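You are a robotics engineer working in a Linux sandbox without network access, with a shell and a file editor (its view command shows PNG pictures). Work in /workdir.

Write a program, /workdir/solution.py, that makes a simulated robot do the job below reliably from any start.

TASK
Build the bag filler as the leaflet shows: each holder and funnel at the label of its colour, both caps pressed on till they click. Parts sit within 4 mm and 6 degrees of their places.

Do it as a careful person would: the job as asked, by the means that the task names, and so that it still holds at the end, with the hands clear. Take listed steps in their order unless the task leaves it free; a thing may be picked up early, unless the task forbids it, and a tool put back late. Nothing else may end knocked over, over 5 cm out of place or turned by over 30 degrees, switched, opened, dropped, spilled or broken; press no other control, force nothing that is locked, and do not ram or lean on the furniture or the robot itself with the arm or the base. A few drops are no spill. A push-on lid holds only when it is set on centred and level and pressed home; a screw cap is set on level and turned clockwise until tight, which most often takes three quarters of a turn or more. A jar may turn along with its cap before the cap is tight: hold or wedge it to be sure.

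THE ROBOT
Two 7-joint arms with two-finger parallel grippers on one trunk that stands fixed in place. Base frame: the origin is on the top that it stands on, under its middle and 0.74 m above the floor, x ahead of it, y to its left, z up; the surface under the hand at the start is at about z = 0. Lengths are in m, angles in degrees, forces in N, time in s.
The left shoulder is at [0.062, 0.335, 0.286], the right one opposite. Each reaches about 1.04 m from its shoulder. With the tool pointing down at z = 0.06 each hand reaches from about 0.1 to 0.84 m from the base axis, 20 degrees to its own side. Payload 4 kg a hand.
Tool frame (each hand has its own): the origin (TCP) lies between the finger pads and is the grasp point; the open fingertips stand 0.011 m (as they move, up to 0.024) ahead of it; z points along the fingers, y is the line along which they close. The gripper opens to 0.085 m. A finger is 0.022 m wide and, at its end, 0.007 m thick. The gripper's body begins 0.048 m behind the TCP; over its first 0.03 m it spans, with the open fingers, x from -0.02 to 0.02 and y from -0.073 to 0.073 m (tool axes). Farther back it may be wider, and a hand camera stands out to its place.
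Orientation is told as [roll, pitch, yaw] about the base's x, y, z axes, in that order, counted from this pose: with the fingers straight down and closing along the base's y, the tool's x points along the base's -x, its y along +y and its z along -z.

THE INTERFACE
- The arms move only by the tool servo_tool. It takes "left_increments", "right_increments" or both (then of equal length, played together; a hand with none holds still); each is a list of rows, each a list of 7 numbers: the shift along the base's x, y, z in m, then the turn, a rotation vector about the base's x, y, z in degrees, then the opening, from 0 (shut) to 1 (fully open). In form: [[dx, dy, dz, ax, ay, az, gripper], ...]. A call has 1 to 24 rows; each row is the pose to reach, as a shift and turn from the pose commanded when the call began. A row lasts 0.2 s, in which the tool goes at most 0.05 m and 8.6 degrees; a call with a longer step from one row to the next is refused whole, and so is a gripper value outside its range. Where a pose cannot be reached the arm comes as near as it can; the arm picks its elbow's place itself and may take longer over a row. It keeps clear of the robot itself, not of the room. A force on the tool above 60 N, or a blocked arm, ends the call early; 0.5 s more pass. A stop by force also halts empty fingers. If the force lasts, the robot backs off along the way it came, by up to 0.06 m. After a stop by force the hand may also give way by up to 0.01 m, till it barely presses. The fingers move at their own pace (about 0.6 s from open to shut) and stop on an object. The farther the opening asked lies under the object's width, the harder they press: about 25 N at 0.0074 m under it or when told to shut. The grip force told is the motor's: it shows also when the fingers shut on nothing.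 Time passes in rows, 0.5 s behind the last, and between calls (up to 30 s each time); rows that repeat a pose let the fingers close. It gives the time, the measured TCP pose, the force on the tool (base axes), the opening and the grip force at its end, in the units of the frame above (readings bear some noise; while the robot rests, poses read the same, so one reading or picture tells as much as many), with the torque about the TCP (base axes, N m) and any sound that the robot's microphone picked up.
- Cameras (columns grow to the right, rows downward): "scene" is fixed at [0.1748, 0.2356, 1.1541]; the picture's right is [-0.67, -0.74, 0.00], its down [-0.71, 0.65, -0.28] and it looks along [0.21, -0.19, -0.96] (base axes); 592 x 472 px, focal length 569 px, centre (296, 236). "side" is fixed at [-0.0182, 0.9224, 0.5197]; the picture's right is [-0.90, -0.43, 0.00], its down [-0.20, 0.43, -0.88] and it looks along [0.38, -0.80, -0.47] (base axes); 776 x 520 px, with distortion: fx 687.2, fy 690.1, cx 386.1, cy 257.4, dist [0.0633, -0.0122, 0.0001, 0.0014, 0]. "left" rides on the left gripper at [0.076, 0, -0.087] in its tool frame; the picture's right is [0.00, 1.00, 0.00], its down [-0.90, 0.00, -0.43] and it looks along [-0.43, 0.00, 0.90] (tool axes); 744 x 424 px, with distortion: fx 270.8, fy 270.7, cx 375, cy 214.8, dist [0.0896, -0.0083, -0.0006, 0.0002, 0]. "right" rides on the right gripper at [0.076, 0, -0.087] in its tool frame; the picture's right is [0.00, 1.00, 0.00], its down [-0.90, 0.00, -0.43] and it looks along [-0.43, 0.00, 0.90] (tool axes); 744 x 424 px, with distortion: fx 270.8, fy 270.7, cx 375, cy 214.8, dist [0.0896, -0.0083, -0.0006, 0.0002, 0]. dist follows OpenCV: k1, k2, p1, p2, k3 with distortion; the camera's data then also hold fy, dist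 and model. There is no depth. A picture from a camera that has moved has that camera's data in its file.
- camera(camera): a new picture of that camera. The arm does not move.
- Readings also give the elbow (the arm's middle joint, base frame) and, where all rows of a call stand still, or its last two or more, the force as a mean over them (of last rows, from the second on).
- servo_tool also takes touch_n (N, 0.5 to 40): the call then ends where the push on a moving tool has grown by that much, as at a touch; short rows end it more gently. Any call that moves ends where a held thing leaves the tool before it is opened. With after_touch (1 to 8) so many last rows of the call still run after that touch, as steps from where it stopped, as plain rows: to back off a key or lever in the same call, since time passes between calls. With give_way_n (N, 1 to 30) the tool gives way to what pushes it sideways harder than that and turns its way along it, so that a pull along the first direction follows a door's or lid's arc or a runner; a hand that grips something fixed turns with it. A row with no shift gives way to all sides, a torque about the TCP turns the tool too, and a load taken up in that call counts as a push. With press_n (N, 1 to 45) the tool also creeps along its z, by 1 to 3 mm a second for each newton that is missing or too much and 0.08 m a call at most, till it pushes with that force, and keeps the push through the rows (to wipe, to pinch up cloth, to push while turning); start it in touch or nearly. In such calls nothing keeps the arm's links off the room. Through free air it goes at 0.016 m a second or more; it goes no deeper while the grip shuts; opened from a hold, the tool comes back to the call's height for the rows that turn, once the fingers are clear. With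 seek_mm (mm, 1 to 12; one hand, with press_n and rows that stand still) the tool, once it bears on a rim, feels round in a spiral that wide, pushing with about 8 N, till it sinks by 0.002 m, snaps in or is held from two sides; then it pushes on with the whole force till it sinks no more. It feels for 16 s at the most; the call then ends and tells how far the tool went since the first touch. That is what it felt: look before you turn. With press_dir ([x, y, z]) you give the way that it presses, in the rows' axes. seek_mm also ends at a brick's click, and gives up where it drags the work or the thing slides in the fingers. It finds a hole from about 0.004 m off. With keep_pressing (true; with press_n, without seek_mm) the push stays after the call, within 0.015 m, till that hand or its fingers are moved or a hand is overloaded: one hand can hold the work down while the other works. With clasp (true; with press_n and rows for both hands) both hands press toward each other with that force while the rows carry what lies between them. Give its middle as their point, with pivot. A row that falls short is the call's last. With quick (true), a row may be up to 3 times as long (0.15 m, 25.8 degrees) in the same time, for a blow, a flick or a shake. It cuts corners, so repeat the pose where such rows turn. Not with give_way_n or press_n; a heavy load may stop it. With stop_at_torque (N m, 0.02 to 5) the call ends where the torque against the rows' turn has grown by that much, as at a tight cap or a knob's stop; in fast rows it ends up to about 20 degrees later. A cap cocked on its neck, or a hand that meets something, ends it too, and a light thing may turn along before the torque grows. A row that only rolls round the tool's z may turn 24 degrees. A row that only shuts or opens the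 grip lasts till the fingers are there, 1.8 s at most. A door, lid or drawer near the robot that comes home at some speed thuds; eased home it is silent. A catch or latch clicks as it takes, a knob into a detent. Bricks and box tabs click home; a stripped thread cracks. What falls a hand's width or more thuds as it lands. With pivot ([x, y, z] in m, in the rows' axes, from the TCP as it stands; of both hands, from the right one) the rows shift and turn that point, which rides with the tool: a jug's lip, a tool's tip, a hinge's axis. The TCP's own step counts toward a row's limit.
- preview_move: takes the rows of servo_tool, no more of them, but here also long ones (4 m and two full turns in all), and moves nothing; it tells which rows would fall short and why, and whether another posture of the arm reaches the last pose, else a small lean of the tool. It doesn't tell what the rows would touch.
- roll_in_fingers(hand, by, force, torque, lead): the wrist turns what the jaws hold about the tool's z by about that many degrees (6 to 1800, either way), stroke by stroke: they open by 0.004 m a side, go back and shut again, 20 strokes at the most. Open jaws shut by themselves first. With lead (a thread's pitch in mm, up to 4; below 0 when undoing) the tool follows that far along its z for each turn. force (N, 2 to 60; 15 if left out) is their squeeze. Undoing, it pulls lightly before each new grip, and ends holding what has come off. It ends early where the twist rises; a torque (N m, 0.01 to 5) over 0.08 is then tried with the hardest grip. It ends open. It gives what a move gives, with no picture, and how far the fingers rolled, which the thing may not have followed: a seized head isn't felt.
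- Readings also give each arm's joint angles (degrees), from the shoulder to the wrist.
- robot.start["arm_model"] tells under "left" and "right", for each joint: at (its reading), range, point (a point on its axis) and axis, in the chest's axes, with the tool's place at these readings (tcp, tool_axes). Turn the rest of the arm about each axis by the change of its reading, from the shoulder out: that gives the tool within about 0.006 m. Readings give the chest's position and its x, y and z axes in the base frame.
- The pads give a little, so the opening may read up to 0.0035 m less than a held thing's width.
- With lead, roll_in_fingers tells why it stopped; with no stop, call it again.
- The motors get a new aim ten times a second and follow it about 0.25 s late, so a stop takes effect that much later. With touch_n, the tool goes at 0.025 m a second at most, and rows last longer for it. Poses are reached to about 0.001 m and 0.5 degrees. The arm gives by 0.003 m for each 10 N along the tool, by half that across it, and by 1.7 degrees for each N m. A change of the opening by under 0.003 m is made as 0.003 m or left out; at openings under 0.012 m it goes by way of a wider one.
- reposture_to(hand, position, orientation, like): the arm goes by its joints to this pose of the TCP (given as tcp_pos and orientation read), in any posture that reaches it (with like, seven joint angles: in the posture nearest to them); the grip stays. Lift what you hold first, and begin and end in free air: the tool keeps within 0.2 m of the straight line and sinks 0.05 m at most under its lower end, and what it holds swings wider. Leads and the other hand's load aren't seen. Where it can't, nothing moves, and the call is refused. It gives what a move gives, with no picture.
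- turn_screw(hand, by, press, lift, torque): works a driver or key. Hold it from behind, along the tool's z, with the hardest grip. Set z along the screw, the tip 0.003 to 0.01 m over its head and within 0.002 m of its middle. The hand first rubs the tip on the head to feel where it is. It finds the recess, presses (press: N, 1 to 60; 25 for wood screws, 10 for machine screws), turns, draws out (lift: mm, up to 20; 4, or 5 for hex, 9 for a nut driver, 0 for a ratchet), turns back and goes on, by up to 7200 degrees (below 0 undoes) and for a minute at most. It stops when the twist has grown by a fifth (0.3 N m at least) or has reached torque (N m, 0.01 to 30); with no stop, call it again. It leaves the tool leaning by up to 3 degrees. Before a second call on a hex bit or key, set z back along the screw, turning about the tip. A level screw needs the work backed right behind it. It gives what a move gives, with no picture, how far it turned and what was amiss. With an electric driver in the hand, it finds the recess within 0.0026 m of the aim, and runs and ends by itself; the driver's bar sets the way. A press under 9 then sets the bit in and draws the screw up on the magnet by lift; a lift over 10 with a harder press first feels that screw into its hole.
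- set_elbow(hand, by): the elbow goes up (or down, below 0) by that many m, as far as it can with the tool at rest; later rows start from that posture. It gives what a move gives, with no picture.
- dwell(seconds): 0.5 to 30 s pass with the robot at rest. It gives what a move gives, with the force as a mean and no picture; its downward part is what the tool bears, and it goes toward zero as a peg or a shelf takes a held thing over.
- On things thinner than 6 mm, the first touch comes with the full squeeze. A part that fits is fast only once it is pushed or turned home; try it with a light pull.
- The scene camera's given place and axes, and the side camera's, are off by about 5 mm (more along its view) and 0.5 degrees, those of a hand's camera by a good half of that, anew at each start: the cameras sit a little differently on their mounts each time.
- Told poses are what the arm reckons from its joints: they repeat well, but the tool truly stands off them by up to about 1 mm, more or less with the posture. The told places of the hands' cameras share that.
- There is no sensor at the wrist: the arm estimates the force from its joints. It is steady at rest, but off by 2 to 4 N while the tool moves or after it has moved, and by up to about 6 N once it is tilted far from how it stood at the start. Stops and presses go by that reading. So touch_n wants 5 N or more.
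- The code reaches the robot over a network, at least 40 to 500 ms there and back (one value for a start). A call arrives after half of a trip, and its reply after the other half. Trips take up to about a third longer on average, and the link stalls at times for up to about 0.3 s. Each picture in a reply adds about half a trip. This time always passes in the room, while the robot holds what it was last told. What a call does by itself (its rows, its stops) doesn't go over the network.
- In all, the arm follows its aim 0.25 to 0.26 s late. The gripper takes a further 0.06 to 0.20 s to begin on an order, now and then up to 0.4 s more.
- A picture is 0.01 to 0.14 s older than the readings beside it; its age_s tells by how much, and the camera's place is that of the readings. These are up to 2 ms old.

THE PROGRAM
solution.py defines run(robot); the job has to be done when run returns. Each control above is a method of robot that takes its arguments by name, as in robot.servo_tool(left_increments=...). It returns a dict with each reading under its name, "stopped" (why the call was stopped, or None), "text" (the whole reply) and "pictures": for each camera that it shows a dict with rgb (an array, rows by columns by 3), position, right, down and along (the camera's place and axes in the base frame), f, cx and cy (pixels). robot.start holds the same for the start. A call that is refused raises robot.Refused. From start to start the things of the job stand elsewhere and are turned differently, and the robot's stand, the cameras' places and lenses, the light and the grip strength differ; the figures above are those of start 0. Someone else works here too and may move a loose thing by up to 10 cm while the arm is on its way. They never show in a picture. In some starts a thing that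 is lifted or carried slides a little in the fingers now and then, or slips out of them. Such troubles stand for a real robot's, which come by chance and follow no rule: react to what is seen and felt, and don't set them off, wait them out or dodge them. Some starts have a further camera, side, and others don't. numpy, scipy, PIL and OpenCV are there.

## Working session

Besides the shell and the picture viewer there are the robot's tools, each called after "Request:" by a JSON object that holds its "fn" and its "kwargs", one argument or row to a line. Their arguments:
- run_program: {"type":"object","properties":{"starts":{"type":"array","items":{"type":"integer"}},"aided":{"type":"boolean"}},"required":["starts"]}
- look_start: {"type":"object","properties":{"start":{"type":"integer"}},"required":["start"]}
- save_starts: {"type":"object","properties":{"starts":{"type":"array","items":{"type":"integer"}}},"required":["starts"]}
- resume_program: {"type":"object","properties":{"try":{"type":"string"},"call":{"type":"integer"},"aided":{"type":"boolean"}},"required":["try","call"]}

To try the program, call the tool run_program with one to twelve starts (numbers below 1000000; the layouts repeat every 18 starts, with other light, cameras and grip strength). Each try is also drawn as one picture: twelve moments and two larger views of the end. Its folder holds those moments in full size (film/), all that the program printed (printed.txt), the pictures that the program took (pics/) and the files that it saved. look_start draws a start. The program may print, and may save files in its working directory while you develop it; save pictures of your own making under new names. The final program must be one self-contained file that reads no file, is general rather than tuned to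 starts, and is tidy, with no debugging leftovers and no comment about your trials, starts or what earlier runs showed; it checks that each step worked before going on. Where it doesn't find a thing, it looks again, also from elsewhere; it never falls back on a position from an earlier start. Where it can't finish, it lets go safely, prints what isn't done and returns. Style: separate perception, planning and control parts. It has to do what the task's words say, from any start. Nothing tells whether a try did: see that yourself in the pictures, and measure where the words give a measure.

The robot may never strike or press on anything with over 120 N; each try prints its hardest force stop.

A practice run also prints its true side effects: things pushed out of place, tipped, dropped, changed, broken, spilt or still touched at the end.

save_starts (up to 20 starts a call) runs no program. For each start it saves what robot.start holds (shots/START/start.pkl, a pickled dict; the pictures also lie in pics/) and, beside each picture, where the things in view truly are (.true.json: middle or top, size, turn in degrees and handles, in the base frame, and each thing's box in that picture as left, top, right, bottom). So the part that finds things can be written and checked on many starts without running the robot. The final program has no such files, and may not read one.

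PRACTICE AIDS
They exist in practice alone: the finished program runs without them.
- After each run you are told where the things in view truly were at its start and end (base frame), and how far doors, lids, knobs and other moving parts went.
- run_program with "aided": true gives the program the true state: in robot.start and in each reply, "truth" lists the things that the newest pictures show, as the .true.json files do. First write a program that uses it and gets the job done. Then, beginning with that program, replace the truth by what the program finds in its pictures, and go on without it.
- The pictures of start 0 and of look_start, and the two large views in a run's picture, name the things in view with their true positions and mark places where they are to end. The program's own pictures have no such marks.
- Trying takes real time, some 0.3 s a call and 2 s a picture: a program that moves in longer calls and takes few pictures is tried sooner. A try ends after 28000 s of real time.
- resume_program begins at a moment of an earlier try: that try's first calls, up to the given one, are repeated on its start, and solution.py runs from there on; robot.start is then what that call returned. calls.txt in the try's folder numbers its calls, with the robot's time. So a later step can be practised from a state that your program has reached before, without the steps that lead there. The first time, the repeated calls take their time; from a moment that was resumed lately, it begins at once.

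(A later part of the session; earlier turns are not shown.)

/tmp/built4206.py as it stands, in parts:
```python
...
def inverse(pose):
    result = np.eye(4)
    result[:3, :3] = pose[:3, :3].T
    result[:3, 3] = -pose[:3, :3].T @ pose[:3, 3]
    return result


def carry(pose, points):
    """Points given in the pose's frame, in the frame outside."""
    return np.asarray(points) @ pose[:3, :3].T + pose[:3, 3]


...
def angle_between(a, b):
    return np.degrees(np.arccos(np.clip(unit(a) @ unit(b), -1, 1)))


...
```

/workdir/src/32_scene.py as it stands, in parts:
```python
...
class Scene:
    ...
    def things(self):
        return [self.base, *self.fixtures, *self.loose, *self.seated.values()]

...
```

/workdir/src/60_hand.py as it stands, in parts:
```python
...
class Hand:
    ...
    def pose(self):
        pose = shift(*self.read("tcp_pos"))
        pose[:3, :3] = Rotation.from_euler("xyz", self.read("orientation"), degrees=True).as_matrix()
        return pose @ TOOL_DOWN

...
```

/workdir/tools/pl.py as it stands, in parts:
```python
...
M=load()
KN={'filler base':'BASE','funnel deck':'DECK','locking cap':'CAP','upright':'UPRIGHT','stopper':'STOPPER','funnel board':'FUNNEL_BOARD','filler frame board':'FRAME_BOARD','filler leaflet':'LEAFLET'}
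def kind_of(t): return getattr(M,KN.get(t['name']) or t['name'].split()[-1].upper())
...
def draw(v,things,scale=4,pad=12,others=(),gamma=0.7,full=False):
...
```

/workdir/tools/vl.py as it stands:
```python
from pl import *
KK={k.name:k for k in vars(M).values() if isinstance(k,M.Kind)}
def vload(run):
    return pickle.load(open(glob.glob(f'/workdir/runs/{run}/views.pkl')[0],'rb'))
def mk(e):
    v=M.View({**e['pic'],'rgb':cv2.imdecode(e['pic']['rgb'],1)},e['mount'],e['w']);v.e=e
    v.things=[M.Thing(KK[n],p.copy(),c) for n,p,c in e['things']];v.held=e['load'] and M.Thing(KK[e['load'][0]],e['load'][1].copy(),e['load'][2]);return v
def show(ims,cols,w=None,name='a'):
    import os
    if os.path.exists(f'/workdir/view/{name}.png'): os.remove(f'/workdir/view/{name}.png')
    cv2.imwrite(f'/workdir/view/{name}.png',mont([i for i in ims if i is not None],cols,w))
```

```bash
cd /workdir; grep -n "PLAN\|SETBACK" runs/014_start5/log.txt; awk '/PLAN/{f=1} f' runs/014_start5/log.txt | cut -c1-200 | grep -v "views_from\|servo . [0-9]*  t.*w [0-9.]*  $\|repos" | head -150
```

```text
84:PLAN call 83 yellow holder [ 0.306 -0.16   0.034] -> yellow holder left grip 0 tilts 0/0 cpu 0 real 134
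119:PLAN call 108 green holder [ 0.226 -0.286  0.034] -> green holder right grip 0 tilts 15/15 cpu 0 real 156
138:SETBACK the holder has slipped out of the right hand
149:PLAN call 134 green holder [ 0.238 -0.085  0.018] -> green holder left grip 3 tilts 46/45 cpu 0 real 180
175:SETBACK the left arm found no way
188:PLAN call 167 green holder [ 0.238 -0.086  0.018] -> green holder left grip 3 tilts 45/45 cpu 0 real 206
220:PLAN call 191 red holder [ 0.295 -0.459  0.018] -> [ 0.356 -0.56   0.026] right grip 4 tilts 31/60 cpu 2 real 225
242:SETBACK the holder has slipped out of the right hand
254:PLAN call 221 red holder [ 0.383 -0.474  0.018] -> [ 0.356 -0.56   0.026] right grip 3 tilts 30/60 cpu 1 real 251
278:PLAN call 240 red holder [ 0.356 -0.559  0.026] -> red holder right grip 0 tilts 0/0 cpu 0 real 266
287:SETBACK the holder isn't between the fingers
295:PLAN call 253 red holder [ 0.356 -0.559  0.026] -> red holder right grip 3 tilts 0/0 cpu 0 real 276
300:SETBACK the holder is not as it was seen before
305:PLAN call 260 red holder [ 0.356 -0.559  0.026] -> red holder right grip 0 tilts 45/45 cpu 0 real 284
342:SETBACK the holder doesn't sit right in its place
354:PLAN call 298 red holder [0.35  0.139 0.046] -> red holder right grip 0 tilts 7/0 cpu 0 real 323
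387:PLAN call 323 brown upright [0.448 0.448 0.078] -> first upright left grip 0 tilts 0/0 cpu 0 real 347
424:PLAN call 350 brown upright [0.445 0.523 0.078] -> second upright left grip 0 tilts 0/0 cpu 0 real 382
452:PLAN call 370  deck [0.381 0.341 0.021] -> deck left grip 0 tilts 0/0 cpu 0 real 402
491:PLAN call 399 black cap [0.33  0.439 0.018] -> first cap left grip 0 tilts 0/0 cpu 0 real 433
521:PLAN call 421 black cap [0.374 0.472 0.018] -> second cap left grip 0 tilts 0/0 cpu 0 real 456
537:SETBACK the cap has slid too far in the fingers
593:SETBACK the cap is no longer where it was
601:SETBACK the cap is no longer where it was
602:SETBACK the cap is no longer where it was
603:SETBACK the cap is no longer where it was
604:SETBACK the cap is no longer where it was
605:SETBACK the cap is no longer where it was
606:SETBACK the cap is no longer where it was
607:SETBACK the cap is no longer where it was
608:SETBACK the cap is no longer where it was
PLAN call 83 yellow holder [ 0.306 -0.16   0.034] -> yellow holder left grip 0 tilts 0/0 cpu 0 real 134
   88 LOOK l view 26 take
      followed holder 0.58 moved [-0.5, -0.1, -0.0] 0.3 err[-0.2, -0.4, -0.0] tilt 0.0/0 dyaw -0.5
   90 servo l 16 {'touch_n': 6.0} t215 [306.1, -160.1, 61.6] F [-1.1, -1.4, 1.2] w 56.4  
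   91 LOOK l view 27 _grasp
      followed holder 0.52 moved [-0.2, 0.3, -0.1] 0.2 err[-0.4, -0.1, -0.1] tilt 0.1/0 dyaw -0.6
   93 servo l 5 {'touch_n': 12.0} t219 [306.1, -160.2, 73.3] F [-0.1, -0.4, 0.6] w 36.0  
   96 LOOK l view 28 _lined_up
      inhand holder 0.56 moved [-0.3, 1.4, -8.5] 0.8 err[0.1, 1.9, -4.9] tilt 0.9/0 dyaw -0.3
      followed base 0.79 moved [-0.6, -0.2, -0.1] 0.0 err[-0.5, -0.0, 0.9] tilt 0.1/0 dyaw 0.5
   98 LOOK l view 29 _lined_up
      inhand holder 0.56 moved [0.2, -0.1, 0.0] 0.1 err[-0.1, 2.2, -5.2] tilt 1.0/0 dyaw -0.3
      followed base 0.8 moved [0.1, 0.1, -0.0] 0.0 err[-0.4, 0.1, 0.9] tilt 0.1/0 dyaw 0.5
   100 LOOK l view 30 _lined_up
      inhand holder 0.56 moved [-0.2, 0.1, 0.0] 0.2 err[0.1, 2.1, -5.2] tilt 0.3/1 dyaw 0.4
      followed base 0.8 moved [-0.1, 0.0, -0.1] 0.0 err[-0.5, 0.1, 0.8] tilt 0.1/0 dyaw 0.5
   102 servo l 11 {'touch_n': 6.0} t232 [350.8, 53.6, 84.0] F [1.2, 1.3, 0.4] w 36.0 TOUCH 
   103 servo l 10 {'press_n': 9, 'press_dir': [0, 0, -1], 'seek_mm': 3} t237 [352.3, 57.4, 75.8] F [-1.6, -0.8, 0.9] w 36.0 it sank and bears again, or is held from two sides {'the left tool went sinc
   106 servo l 6 {'touch_n': 12.0} t241 [352.0, 57.1, 95.7] F [-0.7, -0.2, 0.1] w 56.0  
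   108 LOOK l view 31 confirm
      followed holder 0.71 moved [0.7, 0.4, -0.3] 1.1 err[-0.7, -0.4, -0.5] tilt 1.1/0 dyaw 0.8
PLAN call 108 green holder [ 0.226 -0.286  0.034] -> green holder right grip 0 tilts 15/15 cpu 0 real 156
   115 LOOK r view 32 take
      followed holder 0.64 moved [0.2, -0.5, -0.0] 0.4 err[0.2, -0.4, -0.0] tilt 0.0/0 dyaw 0.0
   117 servo r 15 {'touch_n': 6.0} t264 [231.2, -281.5, 60.7] F [1.2, -1.9, -0.1] w 56.0  
   118 LOOK r view 33 _grasp
      followed holder 0.65 moved [-0.1, -0.1, -0.1] 0.1 err[0.1, -0.5, -0.1] tilt 0.0/0 dyaw -0.1
   120 servo r 5 {'touch_n': 12.0} t267 [231.3, -281.3, 72.3] F [0.4, -0.9, -1.2] w 36.0  
   124 servo r 4  t273 [308.2, -111.3, 102.7] F [1.8, -1.8, -1.3] w 27.2 the held thing left the tool 
SETBACK the holder has slipped out of the right hand
PLAN call 134 green holder [ 0.238 -0.085  0.018] -> green holder left grip 3 tilts 46/45 cpu 0 real 180
   143 LOOK l view 39 take
      followed holder 0.62 moved [-0.8, -0.9, -0.1] 0.1 err[-0.6, -1.6, 0.3] tilt 90.6/90 dyaw 0.1
   145 servo l 16 {'touch_n': 6.0} t328 [240.7, -68.4, 35.2] F [1.3, -1.2, -1.0] w 72.0  
   146 LOOK l view 40 _grasp
      followed holder 0.54 moved [0.1, 0.2, -0.1] 0.2 err[-0.4, -1.4, 0.1] tilt 90.5/90 dyaw 0.3
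   148 servo l 4 {'touch_n': 12.0} t331 [241.3, -68.3, 47.9] F [2.4, -0.3, -1.9] w 52.0  
SETBACK the left arm found no way
   158 servo l 8 {'touch_n': 12.0} t349 [369.2, -23.6, 132.4] F [1.9, 0.7, -1.3] w 52.0  
   161 LOOK l view 41 _lined_up
      inhand holder 0.82 moved [-0.6, 0.5, -1.0] 1.3 err[-0.9, -0.3, -0.8] tilt 89.2/90 dyaw 0.4
   163 servo l 6 {'touch_n': 6.0} t361 [241.6, -69.2, 35.8] F [2.6, -0.1, -1.2] w 52.0 TOUCH 
   165 servo l 5 {'touch_n': 12.0} t364 [244.6, -54.7, 49.2] F [2.0, -1.1, -2.0] w 72.0  
   167 LOOK l view 42 put
      followed holder 0.62 moved [0.1, -0.6, -0.0] 0.6 err[-1.3, -1.0, 0.1] tilt 90.5/90 dyaw -0.3
PLAN call 167 green holder [ 0.238 -0.086  0.018] -> green holder left grip 3 tilts 45/45 cpu 0 real 206
   169 LOOK l view 43 take
      followed holder 0.64 moved [0.1, -0.2, -0.0] 0.3 err[-1.2, -1.1, 0.1] tilt 90.5/90 dyaw 0.1
   171 servo l 16 {'touch_n': 6.0} t372 [241.1, -68.3, 35.7] F [1.3, 1.0, 0.2] w 72.0  
   172 LOOK l view 44 _grasp
      followed holder 0.69 moved [0.0, 0.1, -0.2] 0.3 err[-1.2, -1.0, -0.1] tilt 90.3/90 dyaw 0.3
   174 servo l 4 {'touch_n': 12.0} t375 [241.3, -68.1, 47.4] F [1.5, 0.4, -0.3] w 52.0  
   181 LOOK l view 45 _lined_up
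      inhand holder 0.86 moved [-2.5, -0.5, 0.7] 0.6 err[-2.5, -0.3, -0.4] tilt 0.7/0 dyaw 0.4
      followed base 0.68 moved [-0.9, -0.2, 0.1] 0.1 err[-1.4, -0.0, 0.9] tilt 0.1/0 dyaw 0.5
   183 LOOK l view 46 _lined_up
      inhand holder 0.85 moved [-0.3, 0.3, -0.4] 0.1 err[-2.7, -0.4, -0.7] tilt 0.2/0 dyaw 0.4
      followed base 0.71 moved [0.4, 0.5, 0.0] 0.0 err[-1.1, 0.4, 1.0] tilt 0.1/0 dyaw 0.6
   185 servo l 11 {'touch_n': 6.0} t394 [371.9, -23.3, 69.4] F [1.4, 1.1, -0.4] w 52.0 TOUCH 
   186 servo l 10 {'press_n': 9, 'press_dir': [0, 0, -1], 'seek_mm': 3} t399 [369.1, -24.4, 61.3] F [2.1, -0.7, -1.0] w 52.0 it sank and bears again, or is held from two sides {'the left tool went sin
   189 servo l 5 {'touch_n': 12.0} t403 [383.4, -24.1, 75.3] F [2.2, -0.4, -0.5] w 72.0  
   191 LOOK l view 47 confirm
      followed holder 0.77 moved [-2.4, -1.1, -0.9] 1.9 err[-2.6, -0.6, -0.8] tilt 1.8/0 dyaw 0.4
PLAN call 191 red holder [ 0.295 -0.459  0.018] -> [ 0.356 -0.56   0.026] right grip 4 tilts 31/60 cpu 2 real 225
   203 LOOK r view 48 take
      followed holder 0.58 moved [0.1, 0.0, -0.1] 0.7 err[0.4, -0.8, 0.3] tilt 90.9/90 dyaw -0.2
   205 servo r 16 {'touch_n': 6.0} t436 [295.8, -444.0, 42.7] F [1.6, -0.1, -2.0] w 64.0  
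   206 LOOK r view 49 _grasp
      followed holder 0.64 moved [-0.3, -1.7, -0.0] 1.1 err[0.1, -2.5, 0.3] tilt 90.9/90 dyaw -1.3
   208 servo r 4 {'touch_n': 12.0} t440 [296.0, -443.7, 55.6] F [0.8, 0.7, -2.9] w 52.0  
   210 servo r 20  t444 [307.7, -446.6, 138.6] F [1.5, -0.5, -2.5] w 44.0 the held thing left the tool 
SETBACK the holder has slipped out of the right hand
PLAN call 221 red holder [ 0.383 -0.474  0.018] -> [ 0.356 -0.56   0.026] right grip 3 tilts 30/60 cpu 1 real 251
   224 LOOK r view 55 take
      followed holder 0.6 moved [-1.2, 0.9, -0.1] 0.1 err[-1.2, 1.0, 0.2] tilt 90.0/90 dyaw -0.4
   226 servo r 16 {'touch_n': 6.0} t483 [393.6, -478.5, 39.6] F [1.1, -0.4, -1.2] w 72.0  
   227 LOOK r view 56 _grasp
      followed holder 0.59 moved [0.6, -0.3, -0.0] 0.3 err[-0.6, 0.7, 0.1] tilt 90.0/90 dyaw -0.7
   229 servo r 5 {'touch_n': 12.0} t487 [393.2, -478.1, 51.8] F [1.1, -0.2, -0.4] w 52.0  
   234 LOOK r view 57 _lined_up
      inhand holder 0.53 moved [-0.3, -1.4, -0.7] 0.3 err[0.3, -0.2, -2.0] tilt 0.3/180 dyaw 0.9
   236 servo r 6 {'touch_n': 6.0} t501 [356.6, -536.3, 37.5] F [1.6, -0.1, -1.2] w 52.0 TOUCH 
   238 servo r 6 {'touch_n': 12.0} t504 [356.4, -519.3, 47.5] F [1.1, -0.9, -2.5] w 64.0  
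   240 LOOK r view 58 put
      followed holder 0.64 moved [0.3, 1.3, -0.0] 1.1 err[0.3, 0.3, -0.0] tilt 0.0/180 dyaw -0.1
PLAN call 240 red holder [ 0.356 -0.559  0.026] -> red holder right grip 0 tilts 0/0 cpu 0 real 266
   243 LOOK r view 59 take
      followed holder 0.5 moved [0.1, -0.3, -0.0] 0.4 err[0.4, -0.0, -0.1] tilt 0.0/180 dyaw 0.3
   245 servo r 15 {'touch_n': 6.0} t519 [356.3, -559.0, 53.2] F [2.4, -0.5, 0.1] w 56.0  
   246 LOOK r view 60 _grasp
      followed holder 0.4 moved [0.1, 0.1, -0.1] 0.1 err[0.5, 0.0, -0.2] tilt 0.0/180 dyaw 0.2
SETBACK the holder isn't between the fingers
   248 servo r 5 {'touch_n': 12.0} t522 [356.7, -559.1, 73.7] F [1.9, -1.5, -3.1] w 56.0  
PLAN call 253 red holder [ 0.356 -0.559  0.026] -> red holder right grip 3 tilts 0/0 cpu 0 real 276
   256 LOOK r view 63 take
      followed holder 0.38 moved [0.1, -0.1, -0.0] 0.7 err[0.1, 0.0, -0.0] tilt 0.1/180 dyaw -0.4
SETBACK the holder is not as it was seen before
PLAN call 260 red holder [ 0.356 -0.559  0.026] -> red holder right grip 0 tilts 45/45 cpu 0 real 284
   263 LOOK r view 66 take
      followed holder 0.56 moved [-1.3, 0.0, -0.1] 0.4 err[-1.1, -0.2, -0.1] tilt 89.9/180 dyaw -81.7
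   265 servo r 16 {'touch_n': 6.0} t556 [373.9, -559.2, 44.8] F [1.8, -1.4, -2.7] w 56.0  
   266 LOOK r view 67 _grasp
      followed holder 0.55 moved [-0.8, 0.0, -0.1] 0.1 err[-1.9, -0.1, -0.2] tilt 90.0/180 dyaw -85.5
   268 servo r 5 {'touch_n': 12.0} t560 [373.8, -559.6, 56.9] F [0.6, -0.6, -3.1] w 36.0  
   276 LOOK r view 68 _lined_up
      inhand holder 0.39 moved [0.2, 0.1, 0.1] 0.1 err[0.2, 0.1, -1.4] tilt 0.3/90 dyaw 10.6
      followed base 0.84 moved [1.5, -0.1, 0.1] 0.1 err[0.4, 0.4, 1.1] tilt 0.1/0 dyaw 0.5
   278 LOOK r view 69 _lined_up
      inhand holder 0.52 moved [0.3, 3.4, -3.4] 3.9 err[0.1, 3.9, -5.5] tilt 3.7/90 dyaw 15.6
      followed base 0.79 moved [0.2, 0.1, 0.1] 0.0 err[0.6, 0.4, 1.1] tilt 0.1/0 dyaw 0.4
   281 LOOK r view 70 _lined_up
      inhand holder 0.48 moved [-0.3, -0.3, -0.3] 0.0 err[0.1, 3.5, -5.3] tilt 0.0/94 dyaw -0.5
      followed base 0.86 moved [-0.1, -0.2, -0.0] 0.1 err[0.5, 0.2, 1.1] tilt 0.1/0 dyaw 0.5
   283 servo r 10 {'touch_n': 6.0} t587 [350.4, 115.2, 69.9] F [1.3, -1.8, 0.5] w 36.0 TOUCH 
   285 servo r 6 {'touch_n': 12.0} t590 [350.7, 101.8, 84.7] F [2.5, -1.7, -1.0] w 56.0  
   287 LOOK r view 71 confirm
      followed holder 0.54 moved [-1.1, 5.1, 0.3] 1.8 err[-0.2, 2.3, -3.6] tilt 1.7/99 dyaw 0.2
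SETBACK the holder doesn't sit right in its place
PLAN call 298 red holder [0.35  0.139 0.046] -> red holder right grip 0 tilts 7/0 cpu 0 real 323
   304 LOOK r view 74 take
      followed holder 0.65 moved [0.2, -0.3, -0.0] 0.1 err[0.0, -0.4, -2.1] tilt 7.5/99 dyaw 0.1
   306 servo r 16 {'touch_n': 6.0} t641 [350.7, 142.3, 72.8] F [1.4, -1.6, -2.2] w 56.0  
   307 LOOK r view 75 _grasp
      followed holder 0.58 moved [0.1, 0.2, 0.0] 0.5 err[0.1, -0.2, -2.1] tilt 7.6/99 dyaw -0.4
   309 servo r 4 {'touch_n': 12.0} t644 [350.6, 142.6, 85.3] F [1.8, -1.8, -3.0] w 36.0  
   313 LOOK r view 76 _lined_up
      inhand holder 0.47 moved [0.0, -0.2, 0.0] 0.0 err[0.2, -0.0, -2.1] tilt 0.3/91 dyaw -30.8
      followed base 0.81 moved [0.3, -0.1, 0.0] 0.0 err[0.8, 0.2, 1.1] tilt 0.1/0 dyaw 0.5
   315 LOOK r view 77 _lined_up
      inhand holder 0.56 moved [0.1, -0.1, 0.0] 0.2 err[0.3, -0.7, -1.6] tilt 0.2/91 dyaw -28.3
      followed base 0.77 moved [-0.3, 0.1, 0.0] 0.0 err[0.5, 0.3, 1.1] tilt 0.1/0 dyaw 0.5
   317 servo r 11 {'touch_n': 6.0} t659 [350.6, 137.3, 77.1] F [0.6, -0.9, -1.6] w 36.0 TOUCH 
   318 servo r 10 {'press_n': 9, 'press_dir': [0, 0, -1], 'seek_mm': 3} t665 [352.1, 134.5, 70.8] F [1.3, -0.2, -0.9] w 36.0 it sank and bears again, or is held from two sides {'the right tool went si
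   321 servo r 5 {'touch_n': 12.0} t669 [352.5, 135.1, 90.0] F [2.1, -1.6, -1.2] w 56.0  
   323 LOOK r view 78 confirm
      followed holder 0.49 moved [0.3, -0.2, -0.2] 0.7 err[0.2, 0.1, -0.1] tilt 0.4/90 dyaw -2.1
PLAN call 323 brown upright [0.448 0.448 0.078] -> first upright left grip 0 tilts 0/0 cpu 0 real 347
   329 LOOK l view 79 take
      followed upright 0.72 moved [-0.2, -0.2, -0.0] 0.6 err[-0.5, 0.2, -0.0] tilt 0.1/0 dyaw 0.1
   331 servo l 15 {'touch_n': 6.0} t691 [447.5, 448.4, 129.5] F [0.7, -1.1, 0.7] w 32.0  
   332 LOOK l view 80 _grasp
      followed upright 0.63 moved [-0.0, -0.2, -0.0] 0.1 err[-0.5, 0.0, -0.1] tilt 0.1/0 dyaw 0.2
   334 servo l 5 {'touch_n': 12.0} t694 [447.4, 448.1, 141.8] F [1.2, -1.9, -0.1] w 12.0  
   337 LOOK l view 81 _lined_up
      inhand upright 0.65 moved [-0.8, 0.1, -3.0] 2.4 err[-2.0, -0.6, 3.8] tilt 2.1/0 dyaw 0.5
      followed base 0.78 moved [-0.5, -0.4, -0.1] 0.0 err[0.1, -0.1, 1.0] tilt 0.1/0 dyaw 0.5
   340 LOOK l view 82 _lined_up
      inhand upright 0.61 moved [-0.2, -0.3, 0.0] 0.1 err[-2.2, 0.1, 3.1] tilt 0.2/2 dyaw 0.4
      followed base 0.82 moved [-0.2, 0.2, -0.1] 0.0 err[-0.2, 0.0, 1.0] tilt 0.1/0 dyaw 0.5
   342 LOOK l view 83 _lined_up
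```

```bash
cd /workdir; export OMP_NUM_THREADS=1; cat > tools/t_b.py <<'E'
from vl import *
V=vload('014_start1')
print([t for t in V[57]['truth'] if t['name']=='funnel deck'])
print([t for t in V[75]['truth'] if t['name']=='locking cap'])
show([draw(mk(V[i]),[],1,full=True) for i in (50,55,58,61,70,103)],2)
E
cd tools; python3 t_b.py
```

```text
[{'name': 'funnel deck', 'centre': [0.324, 0.098, 0.179], 'size': [0.308, 0.058, 0.01], 'yaw': 34.0, 'tilt': 177, 'foot_top_z': [0.17, 0.188]}]
[{'name': 'locking cap', 'centre': [0.398, 0.234, 0.144], 'size': [0.023, 0.023, 0.019], 'yaw': -121.0, 'tilt': 0, 'foot_top_z': [0.134, 0.153]}, {'name': 'locking cap', 'centre': [0.405, 0.398, 0.056], 'size': [0.023, 0.023, 0.019], 'yaw': -25.0, 'tilt': 6, 'foot_top_z': [0.045, 0.067]}]
```

View /workdir/view/a.png

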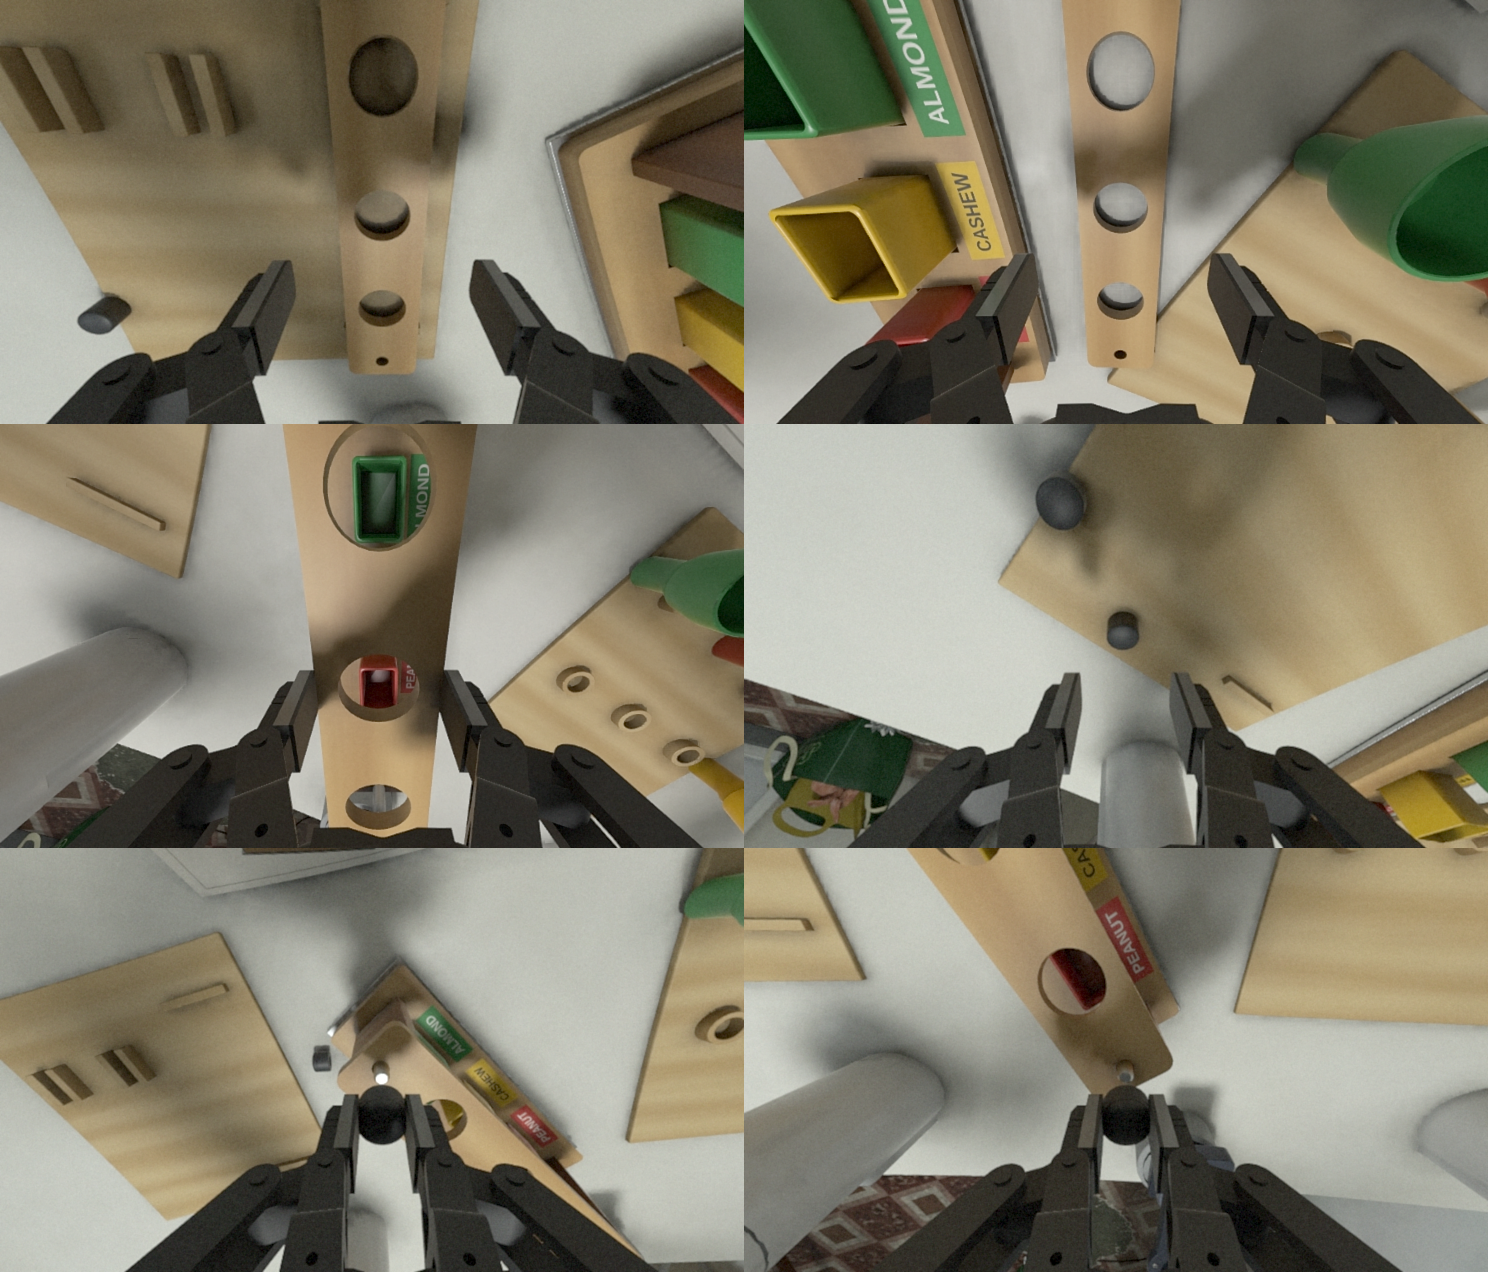

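```bash
cd /workdir; export OMP_NUM_THREADS=1; cat > tools/t_slide.py <<'E'
from vl import *
np.set_printoptions(precision=1,suppress=True,linewidth=200)
def tr(e,thing):
    c=[t for t in e['truth'] or [] if t['name'] in KN or t['name'].split()[-1] in('holder','funnel')]
    c=[t for t in c if kind_of(t) is thing.kind]
    return min(c,key=lambda t:np.linalg.norm(thing.middle-t['centre'])) if c else None
if __name__=='__main__':
  for run in sys.argv[1:]:
    V=vload(run);last=None
    for i,e in enumerate(V):
        if e['tag']=='_grasp':
            v=mk(e);th=min((t for t in v.things[4:]),key=lambda t:np.linalg.norm(t.middle-e['tool'][:3,3]));t=tr(e,th)
            if t: last=M.carry(M.inverse(e['tool']),t['centre'])*1000;print(run,i,'grasp',th.kind.name,last,'tilt',t['tilt'],'g',-e['tool'][2,:3])
        elif e['load']:
            v=mk(e);t=tr(e,v.held)
            if t: print('     ',i,'slide',M.carry(M.inverse(e['tool']),t['centre'])*1000-last,'dtilt',t['tilt'],round(M.angle_between(v.held.pose[:3,2],M.Z)),'g',-e['tool'][2,:3],'w',e['w'])
E
cd tools; python3 t_slide.py 014_start1 014_start5
```

```text
014_start1 25 grasp holder [-0.5  0.3 27.7] tilt 0 g [ 0. -0.  1.]
      26 slide [-0.6  0.3 -0.2] dtilt 1 0 g [-0. -0.  1.] w 0.036
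      27 slide [-0.7  0.8 -0.5] dtilt 1 0 g [0. 0. 1.] w 0.036
014_start1 30 grasp holder [-0.5 -1.  27. ] tilt 0 g [ 0. -0.  1.]
      31 slide [0.5 1.1 0.3] dtilt 1 0 g [-0. -0.  1.] w 0.036
      32 slide [-0.1  0.9  0.3] dtilt 1 0 g [0. 0. 1.] w 0.036
014_start1 35 grasp holder [-1.   1.  27.2] tilt 0 g [-0. -0.  1.]
      36 slide [ 0.  -0.9  0.6] dtilt 1 0 g [0. 0. 1.] w 0.036
      37 slide [ 0.3 -0.9  1. ] dtilt 0 0 g [ 0. -0.  1.] w 0.036
014_start1 40 grasp upright [-0.4  0.8 51.4] tilt 0 g [0. 0. 1.]
      41 slide [ 0.4 -0.5  0.2] dtilt 0 0 g [-0. -0.  1.] w 0.012
      42 slide [ 0.5 -0.8  5.7] dtilt 0 0 g [-0.  0.  1.] w 0.012
      43 slide [ 0.8 -0.9  3.8] dtilt 1 0 g [0. 0. 1.] w 0.012
014_start1 46 grasp upright [-0.7  0.  51.7] tilt 0 g [-0. -0.  1.]
      47 slide [ 0.1 -0.4  0.2] dtilt 0 0 g [ 0. -0.  1.] w 0.012
      48 slide [ 0.3 -0.3  0.3] dtilt 0 0 g [ 0. -0.  1.] w 0.012
014_start1 51 grasp deck [-0.4  0.6 11.4] tilt 0 g [-0.  0.  1.]
014_start1 56 grasp deck [ 0.   0.1 16.9] tilt 177 g [ 0. -0.  1.]
      57 slide [-0.8  0.5  0.2] dtilt 177 0 g [ 0. -0.  1.] w 0.058
      58 slide [0.2 0.7 4.2] dtilt 180 0 g [-0.  0.  1.] w 0.058
      59 slide [-0.7  0.5  4.7] dtilt 180 0 g [-0.  0.  1.] w 0.058
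014_start1 62 grasp cap [ 0.3 -0.8 20.5] tilt 0 g [ 0.3 -0.   1. ]
014_start1 69 grasp cap [ 0.3 -0.6 18.9] tilt 0 g [0. 0. 1.]
      70 slide [-0.2  0.7  0.8] dtilt 0 0 g [-0.  0.  1.] w 0.0227
      71 slide [-0.7  0.2  0.2] dtilt 1 0 g [-0. -0.  1.] w 0.0227
014_start1 74 grasp cap [-0.1  0.2 25.3] tilt 88 g [ 0.7 -0.   0.7]
      75 slide [-0.6  0.6  3.2] dtilt 6 0 g [-0.7 -0.   0.7] w 0.0212
      76 slide [-1.  -0.4  2.9] dtilt 61 88 g [ 0.3 -0.   1. ] w 0.0212
014_start1 81 grasp cap [ 2.   0.1 19.7] tilt 87 g [-0. -0.  1.]
      82 slide [ 0.2  0.1 -1.2] dtilt 89 88 g [0. 0. 1.] w 0.0227
014_start1 89 grasp cap [-0.7 -0.2 21.8] tilt 180 g [0.5 0.  0.9]
      90 slide [-1.1  0.3  1.5] dtilt 92 88 g [-0.9 -0.   0.5] w 0.0212
      91 slide [-1.4  0.6  1.7] dtilt 179 180 g [0.4 0.  0.9] w 0.0212
014_start1 94 grasp cap [-1.3  0.3 22.6] tilt 180 g [0.5 0.  0.9]
      95 slide [0.  0.3 0.5] dtilt 88 88 g [-0.9 -0.   0.5] w 0.0212
014_start1 98 grasp cap [ 1.6  0.4 24.1] tilt 86 g [-0.7 -0.   0.7]
      99 slide [-0.1 -0.4 -0.4] dtilt 1 0 g [ 0.7 -0.   0.7] w 0.0227
014_start1 102 grasp cap [ 0.5  0.4 18.2] tilt 0 g [-0.  0.  1.]
      103 slide [-0.5 -0.1  0.4] dtilt 0 0 g [-0.  0.  1.] w 0.0227
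014_start5 27 grasp holder [ 0.  -0.  27.6] tilt 0 g [0. 0. 1.]
      28 slide [0.1 0.4 3.9] dtilt 0 0 g [-0. -0.  1.] w 0.036
      29 slide [0.5 0.  3.6] dtilt 0 1 g [-0. -0.  1.] w 0.036
      30 slide [0.2 0.3 3.6] dtilt 1 0 g [0. 0. 1.] w 0.036
014_start5 33 grasp holder [ 0.3 -0.5 27.6] tilt 0 g [ 0.3 -0.   1. ]
014_start5 40 grasp holder [-1.3 -0.5 23.3] tilt 90 g [-0.7 -0.   0.7]
      41 slide [0.2 0.3 0.7] dtilt 90 91 g [-0.7 -0.   0.7] w 0.052
014_start5 44 grasp holder [-0.8 -1.3 24.4] tilt 90 g [-0.7 -0.   0.7]
      45 slide [-0.   1.5  0.5] dtilt 0 0 g [ 0.7 -0.   0.7] w 0.052
      46 slide [-0.   1.1  0.6] dtilt 0 0 g [0.7 0.  0.7] w 0.052
014_start5 49 grasp holder [ 0.6 -0.3 28.4] tilt 90 g [ 0.5 -0.   0.9]
014_start5 56 grasp holder [ 0.8  0.2 24.5] tilt 90 g [0.5 0.  0.9]
      57 slide [0.9 0.3 1. ] dtilt 180 0 g [-0.9  0.   0.5] w 0.052
014_start5 60 grasp holder [-0.3  0.1 27.2] tilt 180 g [-0.  0.  1.]
014_start5 67 grasp holder [ 0.7 -0.2 25.9] tilt 180 g [ 0.7 -0.   0.7]
      68 slide [-0.1  0.2  0.8] dtilt 90 0 g [-0.7  0.   0.7] w 0.036
      69 slide [ 0.1  0.5 -0. ] dtilt 90 0 g [-0.7  0.   0.7] w 0.036
      70 slide [-0.5  0.3  0.4] dtilt 94 0 g [-0.7 -0.   0.8] w 0.036
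014_start5 75 grasp holder [-0.   0.5 25. ] tilt 99 g [-0.1 -0.   1. ]
      76 slide [-0.1 -0.7  0.3] dtilt 91 0 g [0. 0. 1.] w 0.036
      77 slide [ 0.5 -0.7  0.8] dtilt 91 0 g [0. 0. 1.] w 0.036
014_start5 80 grasp upright [ 0.8  0.5 51.5] tilt 0 g [0. 0. 1.]
      81 slide [ 0.5 -1.2  7.1] dtilt 0 0 g [ 0. -0.  1.] w 0.012
      82 slide [ 0.5 -0.2  6.3] dtilt 2 0 g [ 0. -0.  1.] w 0.012
      83 slide [ 0.4 -0.4  6.2] dtilt 2 0 g [ 0. -0.  1.] w 0.012
014_start5 86 grasp upright [ 0.1 -0.7 51.9] tilt 0 g [-0.  0.  1.]
      87 slide [-0.1  0.6 -0.5] dtilt 1 0 g [0. 0. 1.] w 0.012
      88 slide [-0.2  0.4  0.8] dtilt 0 0 g [ 0. -0.  1.] w 0.012
014_start5 91 grasp deck [-0.1  0.1 10.5] tilt 0 g [-0. -0.  1.]
      92 slide [ 0.4 -0.1  6.7] dtilt 0 0 g [ 0. -0.  1.] w 0.058
      93 slide [0.2 0.1 7. ] dtilt 0 0 g [ 0. -0.  1.] w 0.058
      94 slide [0.2 0.1 7. ] dtilt 0 0 g [ 0. -0.  1.] w 0.058
      95 slide [ 0.1 -0.5  7.4] dtilt 0 0 g [-0. -0.  1.] w 0.058
014_start5 98 grasp cap [ 0.3 -0.8 18. ] tilt 0 g [-0. -0.  1.]
      99 slide [0.2 0.5 0.8] dtilt 0 0 g [0. 0. 1.] w 0.0228
      100 slide [-0.   0.6  0.7] dtilt 3 0 g [-0.1  0.   1. ] w 0.0228
014_start5 103 grasp cap [ 0.3 -0.2 18.6] tilt 0 g [ 0. -0.  1.]
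      104 slide [-0.8  0.   1.1] dtilt 0 0 g [-0. -0.  1.] w 0.0228
```

```bash
cd /workdir; sed -n '160,176p;500,545p;585,612p' runs/014_start5/log.txt | cut -c1-190; sed -n 70,225p runs/014_start1/log.txt | grep "PLAN\|inhand\|base\|seek\|TOUCH\|confirm" -A0 | cut -c1-170
```

```text
   144 servo l 2  t324 [250.7, -18.7, 84.9] F [3.4, 0.8, -1.3] w 72.0  
   145 servo l 16 {'touch_n': 6.0} t328 [240.7, -68.4, 35.2] F [1.3, -1.2, -1.0] w 72.0  
   146 LOOK l view 40 _grasp
      followed holder 0.54 moved [0.1, 0.2, -0.1] 0.2 err[-0.4, -1.4, 0.1] tilt 90.5/90 dyaw 0.3
   147 servo l 2  t330 [240.8, -68.5, 35.6] F [1.0, -0.8, -0.8] w 52.0  
   148 servo l 4 {'touch_n': 12.0} t331 [241.3, -68.3, 47.9] F [2.4, -0.3, -1.9] w 52.0  
   149 servo l 3  t332 [241.2, -67.6, 75.9] F [1.4, 0.5, -2.0] w 52.0  
   150 servo l 24  t338 [325.2, -44.6, 97.6] F [1.5, 0.2, -2.0] w 52.0  
   151 servo l 2  t340 [331.0, -41.2, 98.6] F [2.8, -0.4, -1.3] w 52.0  
   152 repos l 0  t341 [331.1, -41.5, 98.9] F [2.0, -0.8, -1.6] w 52.0  
   153 servo l 6  t342 [369.0, -23.5, 101.2] F [1.9, 0.5, -1.1] w 52.0  
   154 repos l 0  t344 [369.1, -23.5, 101.4] F [2.1, 0.0, -3.1] w 52.0  
   155 servo l 2  t345 [369.0, -23.5, 101.2] F [2.0, 0.0, -3.1] w 52.0  
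   156 servo l 2  t346 [369.0, -23.5, 101.2] F [2.1, -0.1, -3.2] w 52.0  
   157 servo l 2  t347 [369.0, -23.7, 102.0] F [1.5, 1.0, -3.6] w 52.0  
SETBACK the left arm found no way
   158 servo l 8 {'touch_n': 12.0} t349 [369.2, -23.6, 132.4] F [1.9, 0.7, -1.3] w 52.0  
      followed cap 0.66 moved [0.0, -0.1, 0.1] 0.0 err[0.1, -1.0, -0.4] tilt 0.1/0
   407 servo l 2  t832 [330.0, 439.0, 36.0] F [-0.2, -2.0, 0.7] w 22.8  
   408 servo l 5 {'touch_n': 12.0} t833 [329.8, 439.1, 48.1] F [2.0, 0.1, 0.2] w 22.8  
   409 servo l 3  t835 [329.9, 439.3, 76.6] F [0.5, 0.1, 1.4] w 22.8  
   410 servo l 12  t838 [349.4, 193.9, 201.8] F [0.8, -1.8, 0.7] w 22.8  
   411 LOOK l view 99 _lined_up
      inhand cap 0.91 moved [1.2, -1.1, 1.9] 3.6 err[0.6, -1.2, 2.3] tilt 3.7/0
      followed deck 0.78 moved [0.5, -1.3, 0.2] 0.2 err[-0.2, -1.1, -0.1] tilt 0.1/0 dyaw 0.3
   412 servo l 3  t840 [347.6, 194.5, 177.6] F [0.3, -0.6, 0.1] w 22.8  
   413 LOOK l view 100 _lined_up
      inhand cap 0.79 moved [0.1, -0.0, 0.0] 0.0 err[0.8, -1.1, 2.2] tilt 0.0/3
      followed deck 0.79 moved [-0.1, 0.2, 0.1] 0.0 err[-0.3, -0.9, 0.0] tilt 0.1/0 dyaw 0.3
   414 servo l 2  t842 [347.7, 194.6, 177.7] F [0.2, -0.5, 0.0] w 22.8  
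   415 servo l 12 {'touch_n': 6.0} t844 [348.6, 194.7, 163.9] F [-0.9, -0.8, 2.7] w 22.8 TOUCH 
   416 servo l 10 {'press_n': 20, 'press_dir': [0, 0, -1]} t847 [349.5, 195.1, 158.5] F [-0.9, -1.0, 18.3] w 22.8  {'heard': 'snap'}
   417 servo l 3  t848 [348.4, 195.0, 158.8] F [1.7, 0.1, 4.3] w 22.8  
   418 servo l 2  t850 [347.4, 194.7, 157.7] F [0.7, -1.4, 1.3] w 43.2  
   419 servo l 6 {'touch_n': 12.0} t852 [346.3, 195.4, 178.0] F [0.2, -0.6, 0.0] w 43.2  
   420 servo l 4  t853 [343.1, 197.1, 227.2] F [1.5, -0.4, 0.1] w 43.2  
   421 LOOK l view 101 confirm
      followed cap 0.77 moved [-0.5, 0.9, 0.5] 1.2 err[-0.5, 0.0, -0.0] tilt 1.2/0
PLAN call 421 black cap [0.374 0.472 0.018] -> second cap left grip 0 tilts 0/0 cpu 0 real 456
   422 servo l 13  t857 [374.7, 472.0, 106.4] F [0.4, 1.0, 1.5] w 43.2  
   423 servo l 2  t858 [374.2, 471.7, 106.2] F [-0.3, 0.6, 1.3] w 43.2  
   424 LOOK l view 102 take
      followed cap 0.84 moved [0.1, -0.0, 0.0] 0.0 err[-0.1, -0.3, -0.5] tilt 0.0/0
   425 servo l 2  t860 [374.2, 471.7, 106.1] F [-0.3, 0.6, 1.2] w 43.2  
   426 servo l 15 {'touch_n': 6.0} t863 [373.9, 471.8, 36.6] F [1.5, 0.3, -0.8] w 43.2  
   427 LOOK l view 103 _grasp
      followed cap 0.76 moved [0.2, -0.1, 0.1] 0.0 err[0.0, -0.4, -0.4] tilt 0.1/0
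   428 servo l 2  t865 [374.1, 471.7, 36.7] F [1.6, 0.4, -0.9] w 22.8  
   429 servo l 4 {'touch_n': 12.0} t866 [374.2, 471.4, 48.6] F [1.8, 1.2, -1.9] w 22.8  
   430 servo l 3  t868 [374.5, 471.9, 76.7] F [0.9, -0.1, 0.1] w 22.8  
   431 servo l 24  t874 [351.2, -82.4, 202.7] F [0.6, 0.5, 0.6] w 22.8  
   432 LOOK l view 104 _lined_up
      inhand cap 0.9 moved [1.3, -3.1, 4.0] 11.1 err[1.3, -3.5, 4.7] tilt 10.9/0
      followed deck 0.66 moved [-0.5, -0.0, -0.0] 0.3 err[-0.8, -0.9, 0.0] tilt 0.1/0 dyaw 0.5
SETBACK the cap has slid too far in the fingers
   433 servo l 8 {'touch_n': 12.0} t876 [351.6, -82.0, 232.6] F [-0.3, 0.6, -1.5] w 22.8  
   434 servo l 24 {'touch_n': 6.0} t881 [352.4, -82.1, 164.1] F [-1.8, 2.6, 2.4] w 22.8 TOUCH 
   435 servo l 2  t883 [351.9, -81.6, 164.1] F [-0.1, 1.6, 0.9] w 43.2  
   436 servo l 6 {'touch_n': 12.0} t884 [352.1, -82.3, 184.3] F [0.7, -0.8, -1.8] w 43.2  
   437 servo l 4  t886 [352.0, -81.7, 233.8] F [-0.4, -0.5, 1.8] w 43.2  
   438 servo l 11  t889 [528.5, 150.2, 197.4] F [1.3, 0.4, 0.7] w 43.2  
   439 repos l 0  t892 [528.8, 149.9, 196.9] F [-0.3, 0.6, 0.4] w 43.2  
   440 servo l 17  t896 [340.5, 521.6, 211.5] F [-0.2, 0.2, -1.0] w 43.2  
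   480 LOOK l view 120 views_from
   481 servo l 7  t956 [289.5, 320.5, 209.7] F [-0.3, -1.2, 0.1] w 43.2  
   482 LOOK l view 121 views_from
   483 servo l 7  t958 [289.4, 500.2, 209.7] F [0.3, -0.2, 0.6] w 43.2  
   484 LOOK l view 122 views_from
   485 servo l 12  t973 [175.2, 504.8, 274.0] F [-0.2, -0.7, 1.3] w 43.2  
   486 repos l 0  t975 [174.6, 505.0, 273.9] F [-0.7, -0.5, 0.5] w 43.2  
   487 servo l 2  t976 [163.4, 505.7, 270.1] F [-0.2, -0.3, 1.1] w 43.2  
SETBACK the cap is no longer where it was
   488 servo r 9  t979 [290.2, -525.5, 233.8] F [2.3, -1.2, -1.8] w 56.0  
   489 repos r 0  t982 [289.7, -525.0, 233.5] F [2.3, -1.4, -2.0] w 56.0  
   490 servo r 12  t985 [566.1, -633.3, 160.3] F [1.8, -1.1, -1.0] w 56.0  
   491 repos r 0  t987 [565.2, -632.8, 160.9] F [1.1, 0.4, -1.2] w 56.0  
   492 servo r 4  t988 [562.8, -647.1, 143.2] F [2.5, -0.7, -0.8] w 56.0  
   493 LOOK r view 123 views_from
      followed cap 0.0 moved [-0.9, -0.5, -0.0] 0.8 err[196.7, -621.1, -133.2] tilt 96.7/0
SETBACK the cap is no longer where it was
SETBACK the cap is no longer where it was
SETBACK the cap is no longer where it was
SETBACK the cap is no longer where it was
SETBACK the cap is no longer where it was
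SETBACK the cap is no longer where it was
SETBACK the cap is no longer where it was
SETBACK the cap is no longer where it was
   494 servo r 17  t996 [276.0, -409.4, 267.6] F [1.7, -1.6, -0.4] w 56.0  
   495 repos r 0  t998 [276.2, -409.2, 267.7] F [1.6, -1.8, -0.3] w 56.0  
   496 servo r 3  t999 [257.6, -381.0, 270.3] F [2.5, -2.5, 0.0] w 56.0  
PLAN call 69 yellow holder [ 0.264 -0.045  0.034] -> yellow holder right grip 0 tilts 0/0 cpu 0 real 120
--
      inhand holder 0.54 moved [-1.0, -1.3, -2.9] 0.6 err[-0.7, -0.5, -3.0] tilt 0.9/1 dyaw -0.2
      followed base 0.83 moved [0.1, 0.0, -0.1] 0.0 err[0.6, 0.8, 0.9] tilt 0.1/0 dyaw 0.1
--
      inhand holder 0.55 moved [0.2, 0.0, -0.0] 0.1 err[-0.8, -0.0, -3.3] tilt 0.4/1 dyaw 0.3
      followed base 0.84 moved [-0.0, 0.2, -0.1] 0.0 err[0.5, 0.9, 0.8] tilt 0.2/0 dyaw 0.1
--
   88 LOOK r view 28 confirm
--
PLAN call 88 red holder [ 0.194 -0.261  0.034] -> red holder left grip 0 tilts 0/0 cpu 0 real 138
--
      inhand holder 0.66 moved [0.2, -0.3, -1.0] 0.3 err[-0.0, -0.4, -1.5] tilt 0.5/1 dyaw -0.8
      followed base 0.77 moved [0.2, -0.9, 0.2] 0.1 err[0.7, 0.0, 1.0] tilt 0.1/0 dyaw 0.2
--
      inhand holder 0.67 moved [-0.2, -0.1, 0.0] 0.0 err[0.2, -0.3, -1.5] tilt 0.1/1 dyaw -0.7
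      followed base 0.78 moved [0.1, 0.1, 0.2] 0.1 err[0.9, 0.1, 1.2] tilt 0.1/0 dyaw 0.1
--
   106 servo l 10 {'touch_n': 6.0} t226 [218.7, 111.6, 71.9] F [1.4, 0.3, 1.8] w 36.0 TOUCH 
--
   110 LOOK l view 33 confirm
--
PLAN call 110 green holder [ 0.219 -0.157  0.034] -> green holder left grip 0 tilts 0/0 cpu 0 real 157
--
      inhand holder 0.52 moved [0.0, -0.0, -0.0] 0.2 err[0.4, 0.3, -0.1] tilt 0.4/1 dyaw 0.0
      followed base 0.72 moved [0.0, 0.5, 0.1] 0.0 err[0.9, 0.6, 1.3] tilt 0.1/0 dyaw 0.1
--
      inhand holder 0.57 moved [0.1, -0.1, -0.0] 0.1 err[0.3, 0.1, 0.3] tilt 0.1/0 dyaw 0.0
      followed base 0.74 moved [0.2, -0.3, 0.0] 0.0 err[1.1, 0.3, 1.3] tilt 0.1/0 dyaw 0.1
--
   125 servo l 11 {'touch_n': 6.0} t256 [351.8, 201.3, 72.0] F [0.5, -0.1, 1.2] w 36.0 TOUCH 
--
   129 LOOK l view 38 confirm
--
PLAN call 129 brown upright [0.394 0.507 0.078] -> second upright left grip 0 tilts 0/0 cpu 0 real 172
--
      inhand upright 0.7 moved [0.2, 0.5, 0.0] 0.1 err[0.5, 0.7, 0.0] tilt 0.2/0 dyaw 0.0
      followed base 0.74 moved [-0.1, 0.3, -0.0] 0.1 err[1.0, 0.6, 1.3] tilt 0.1/0 dyaw 0.2
--
      inhand upright 0.52 moved [0.0, 0.2, -0.0] 0.0 err[0.2, 0.8, 5.5] tilt 0.2/0 dyaw 0.1
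      followed base 0.76 moved [-0.2, 0.0, 0.0] 0.0 err[0.8, 0.6, 1.3] tilt 0.1/0 dyaw 0.1
--
   148 servo l 16 {'touch_n': 6.0} t291 [398.8, 233.6, 132.4] F [0.3, -0.8, 1.1] w 12.0 TOUCH 
   149 servo l 10 {'press_n': 9, 'press_dir': [0, 0, -1], 'seek_mm': 3} t308 [398.3, 235.1, 131.3] F [1.7, -2.9, 6.4] w 12.0  {'the left tool went since the first touch':
--
      inhand upright 0.6 moved [-0.0, -0.3, -1.9] 1.5 err[-0.0, 0.8, 1.7] tilt 1.3/1 dyaw 0.0
      followed base 0.75 moved [-0.1, -0.1, -0.0] 0.0 err[0.7, 0.6, 1.3] tilt 0.1/0 dyaw 0.2
--
   155 servo l 16 {'touch_n': 6.0} t317 [399.1, 232.6, 131.2] F [0.9, -0.3, 0.3] w 12.0 TOUCH 
--
   159 LOOK l view 44 confirm
--
PLAN call 159 brown upright [0.386 0.581 0.078] -> first upright left grip 0 tilts 0/0 cpu 0 real 200
--
      inhand upright 0.77 moved [-0.1, 1.7, -1.2] 0.3 err[-0.3, 1.4, -1.1] tilt 0.2/0 dyaw 0.1
      followed base 0.83 moved [0.7, 0.4, 0.0] 0.0 err[1.3, 1.0, 1.3] tilt 0.1/0 dyaw 0.2
--
      inhand upright 0.78 moved [-0.4, -0.1, 0.0] 0.1 err[-0.7, 1.6, -1.0] tilt 0.3/0 dyaw 0.1
      followed base 0.82 moved [-0.5, 0.0, 0.0] 0.0 err[0.9, 1.0, 1.3] tilt 0.1/0 dyaw 0.2
--
   178 servo l 17 {'touch_n': 6.0} t356 [171.0, 77.1, 127.8] F [-0.1, 0.1, 0.3] w 12.0 TOUCH 
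--
   182 LOOK l view 49 confirm
--
PLAN call 182  deck [0.336 0.395 0.022] -> deck left grip 0 tilts 0/0 cpu 0 real 217
```

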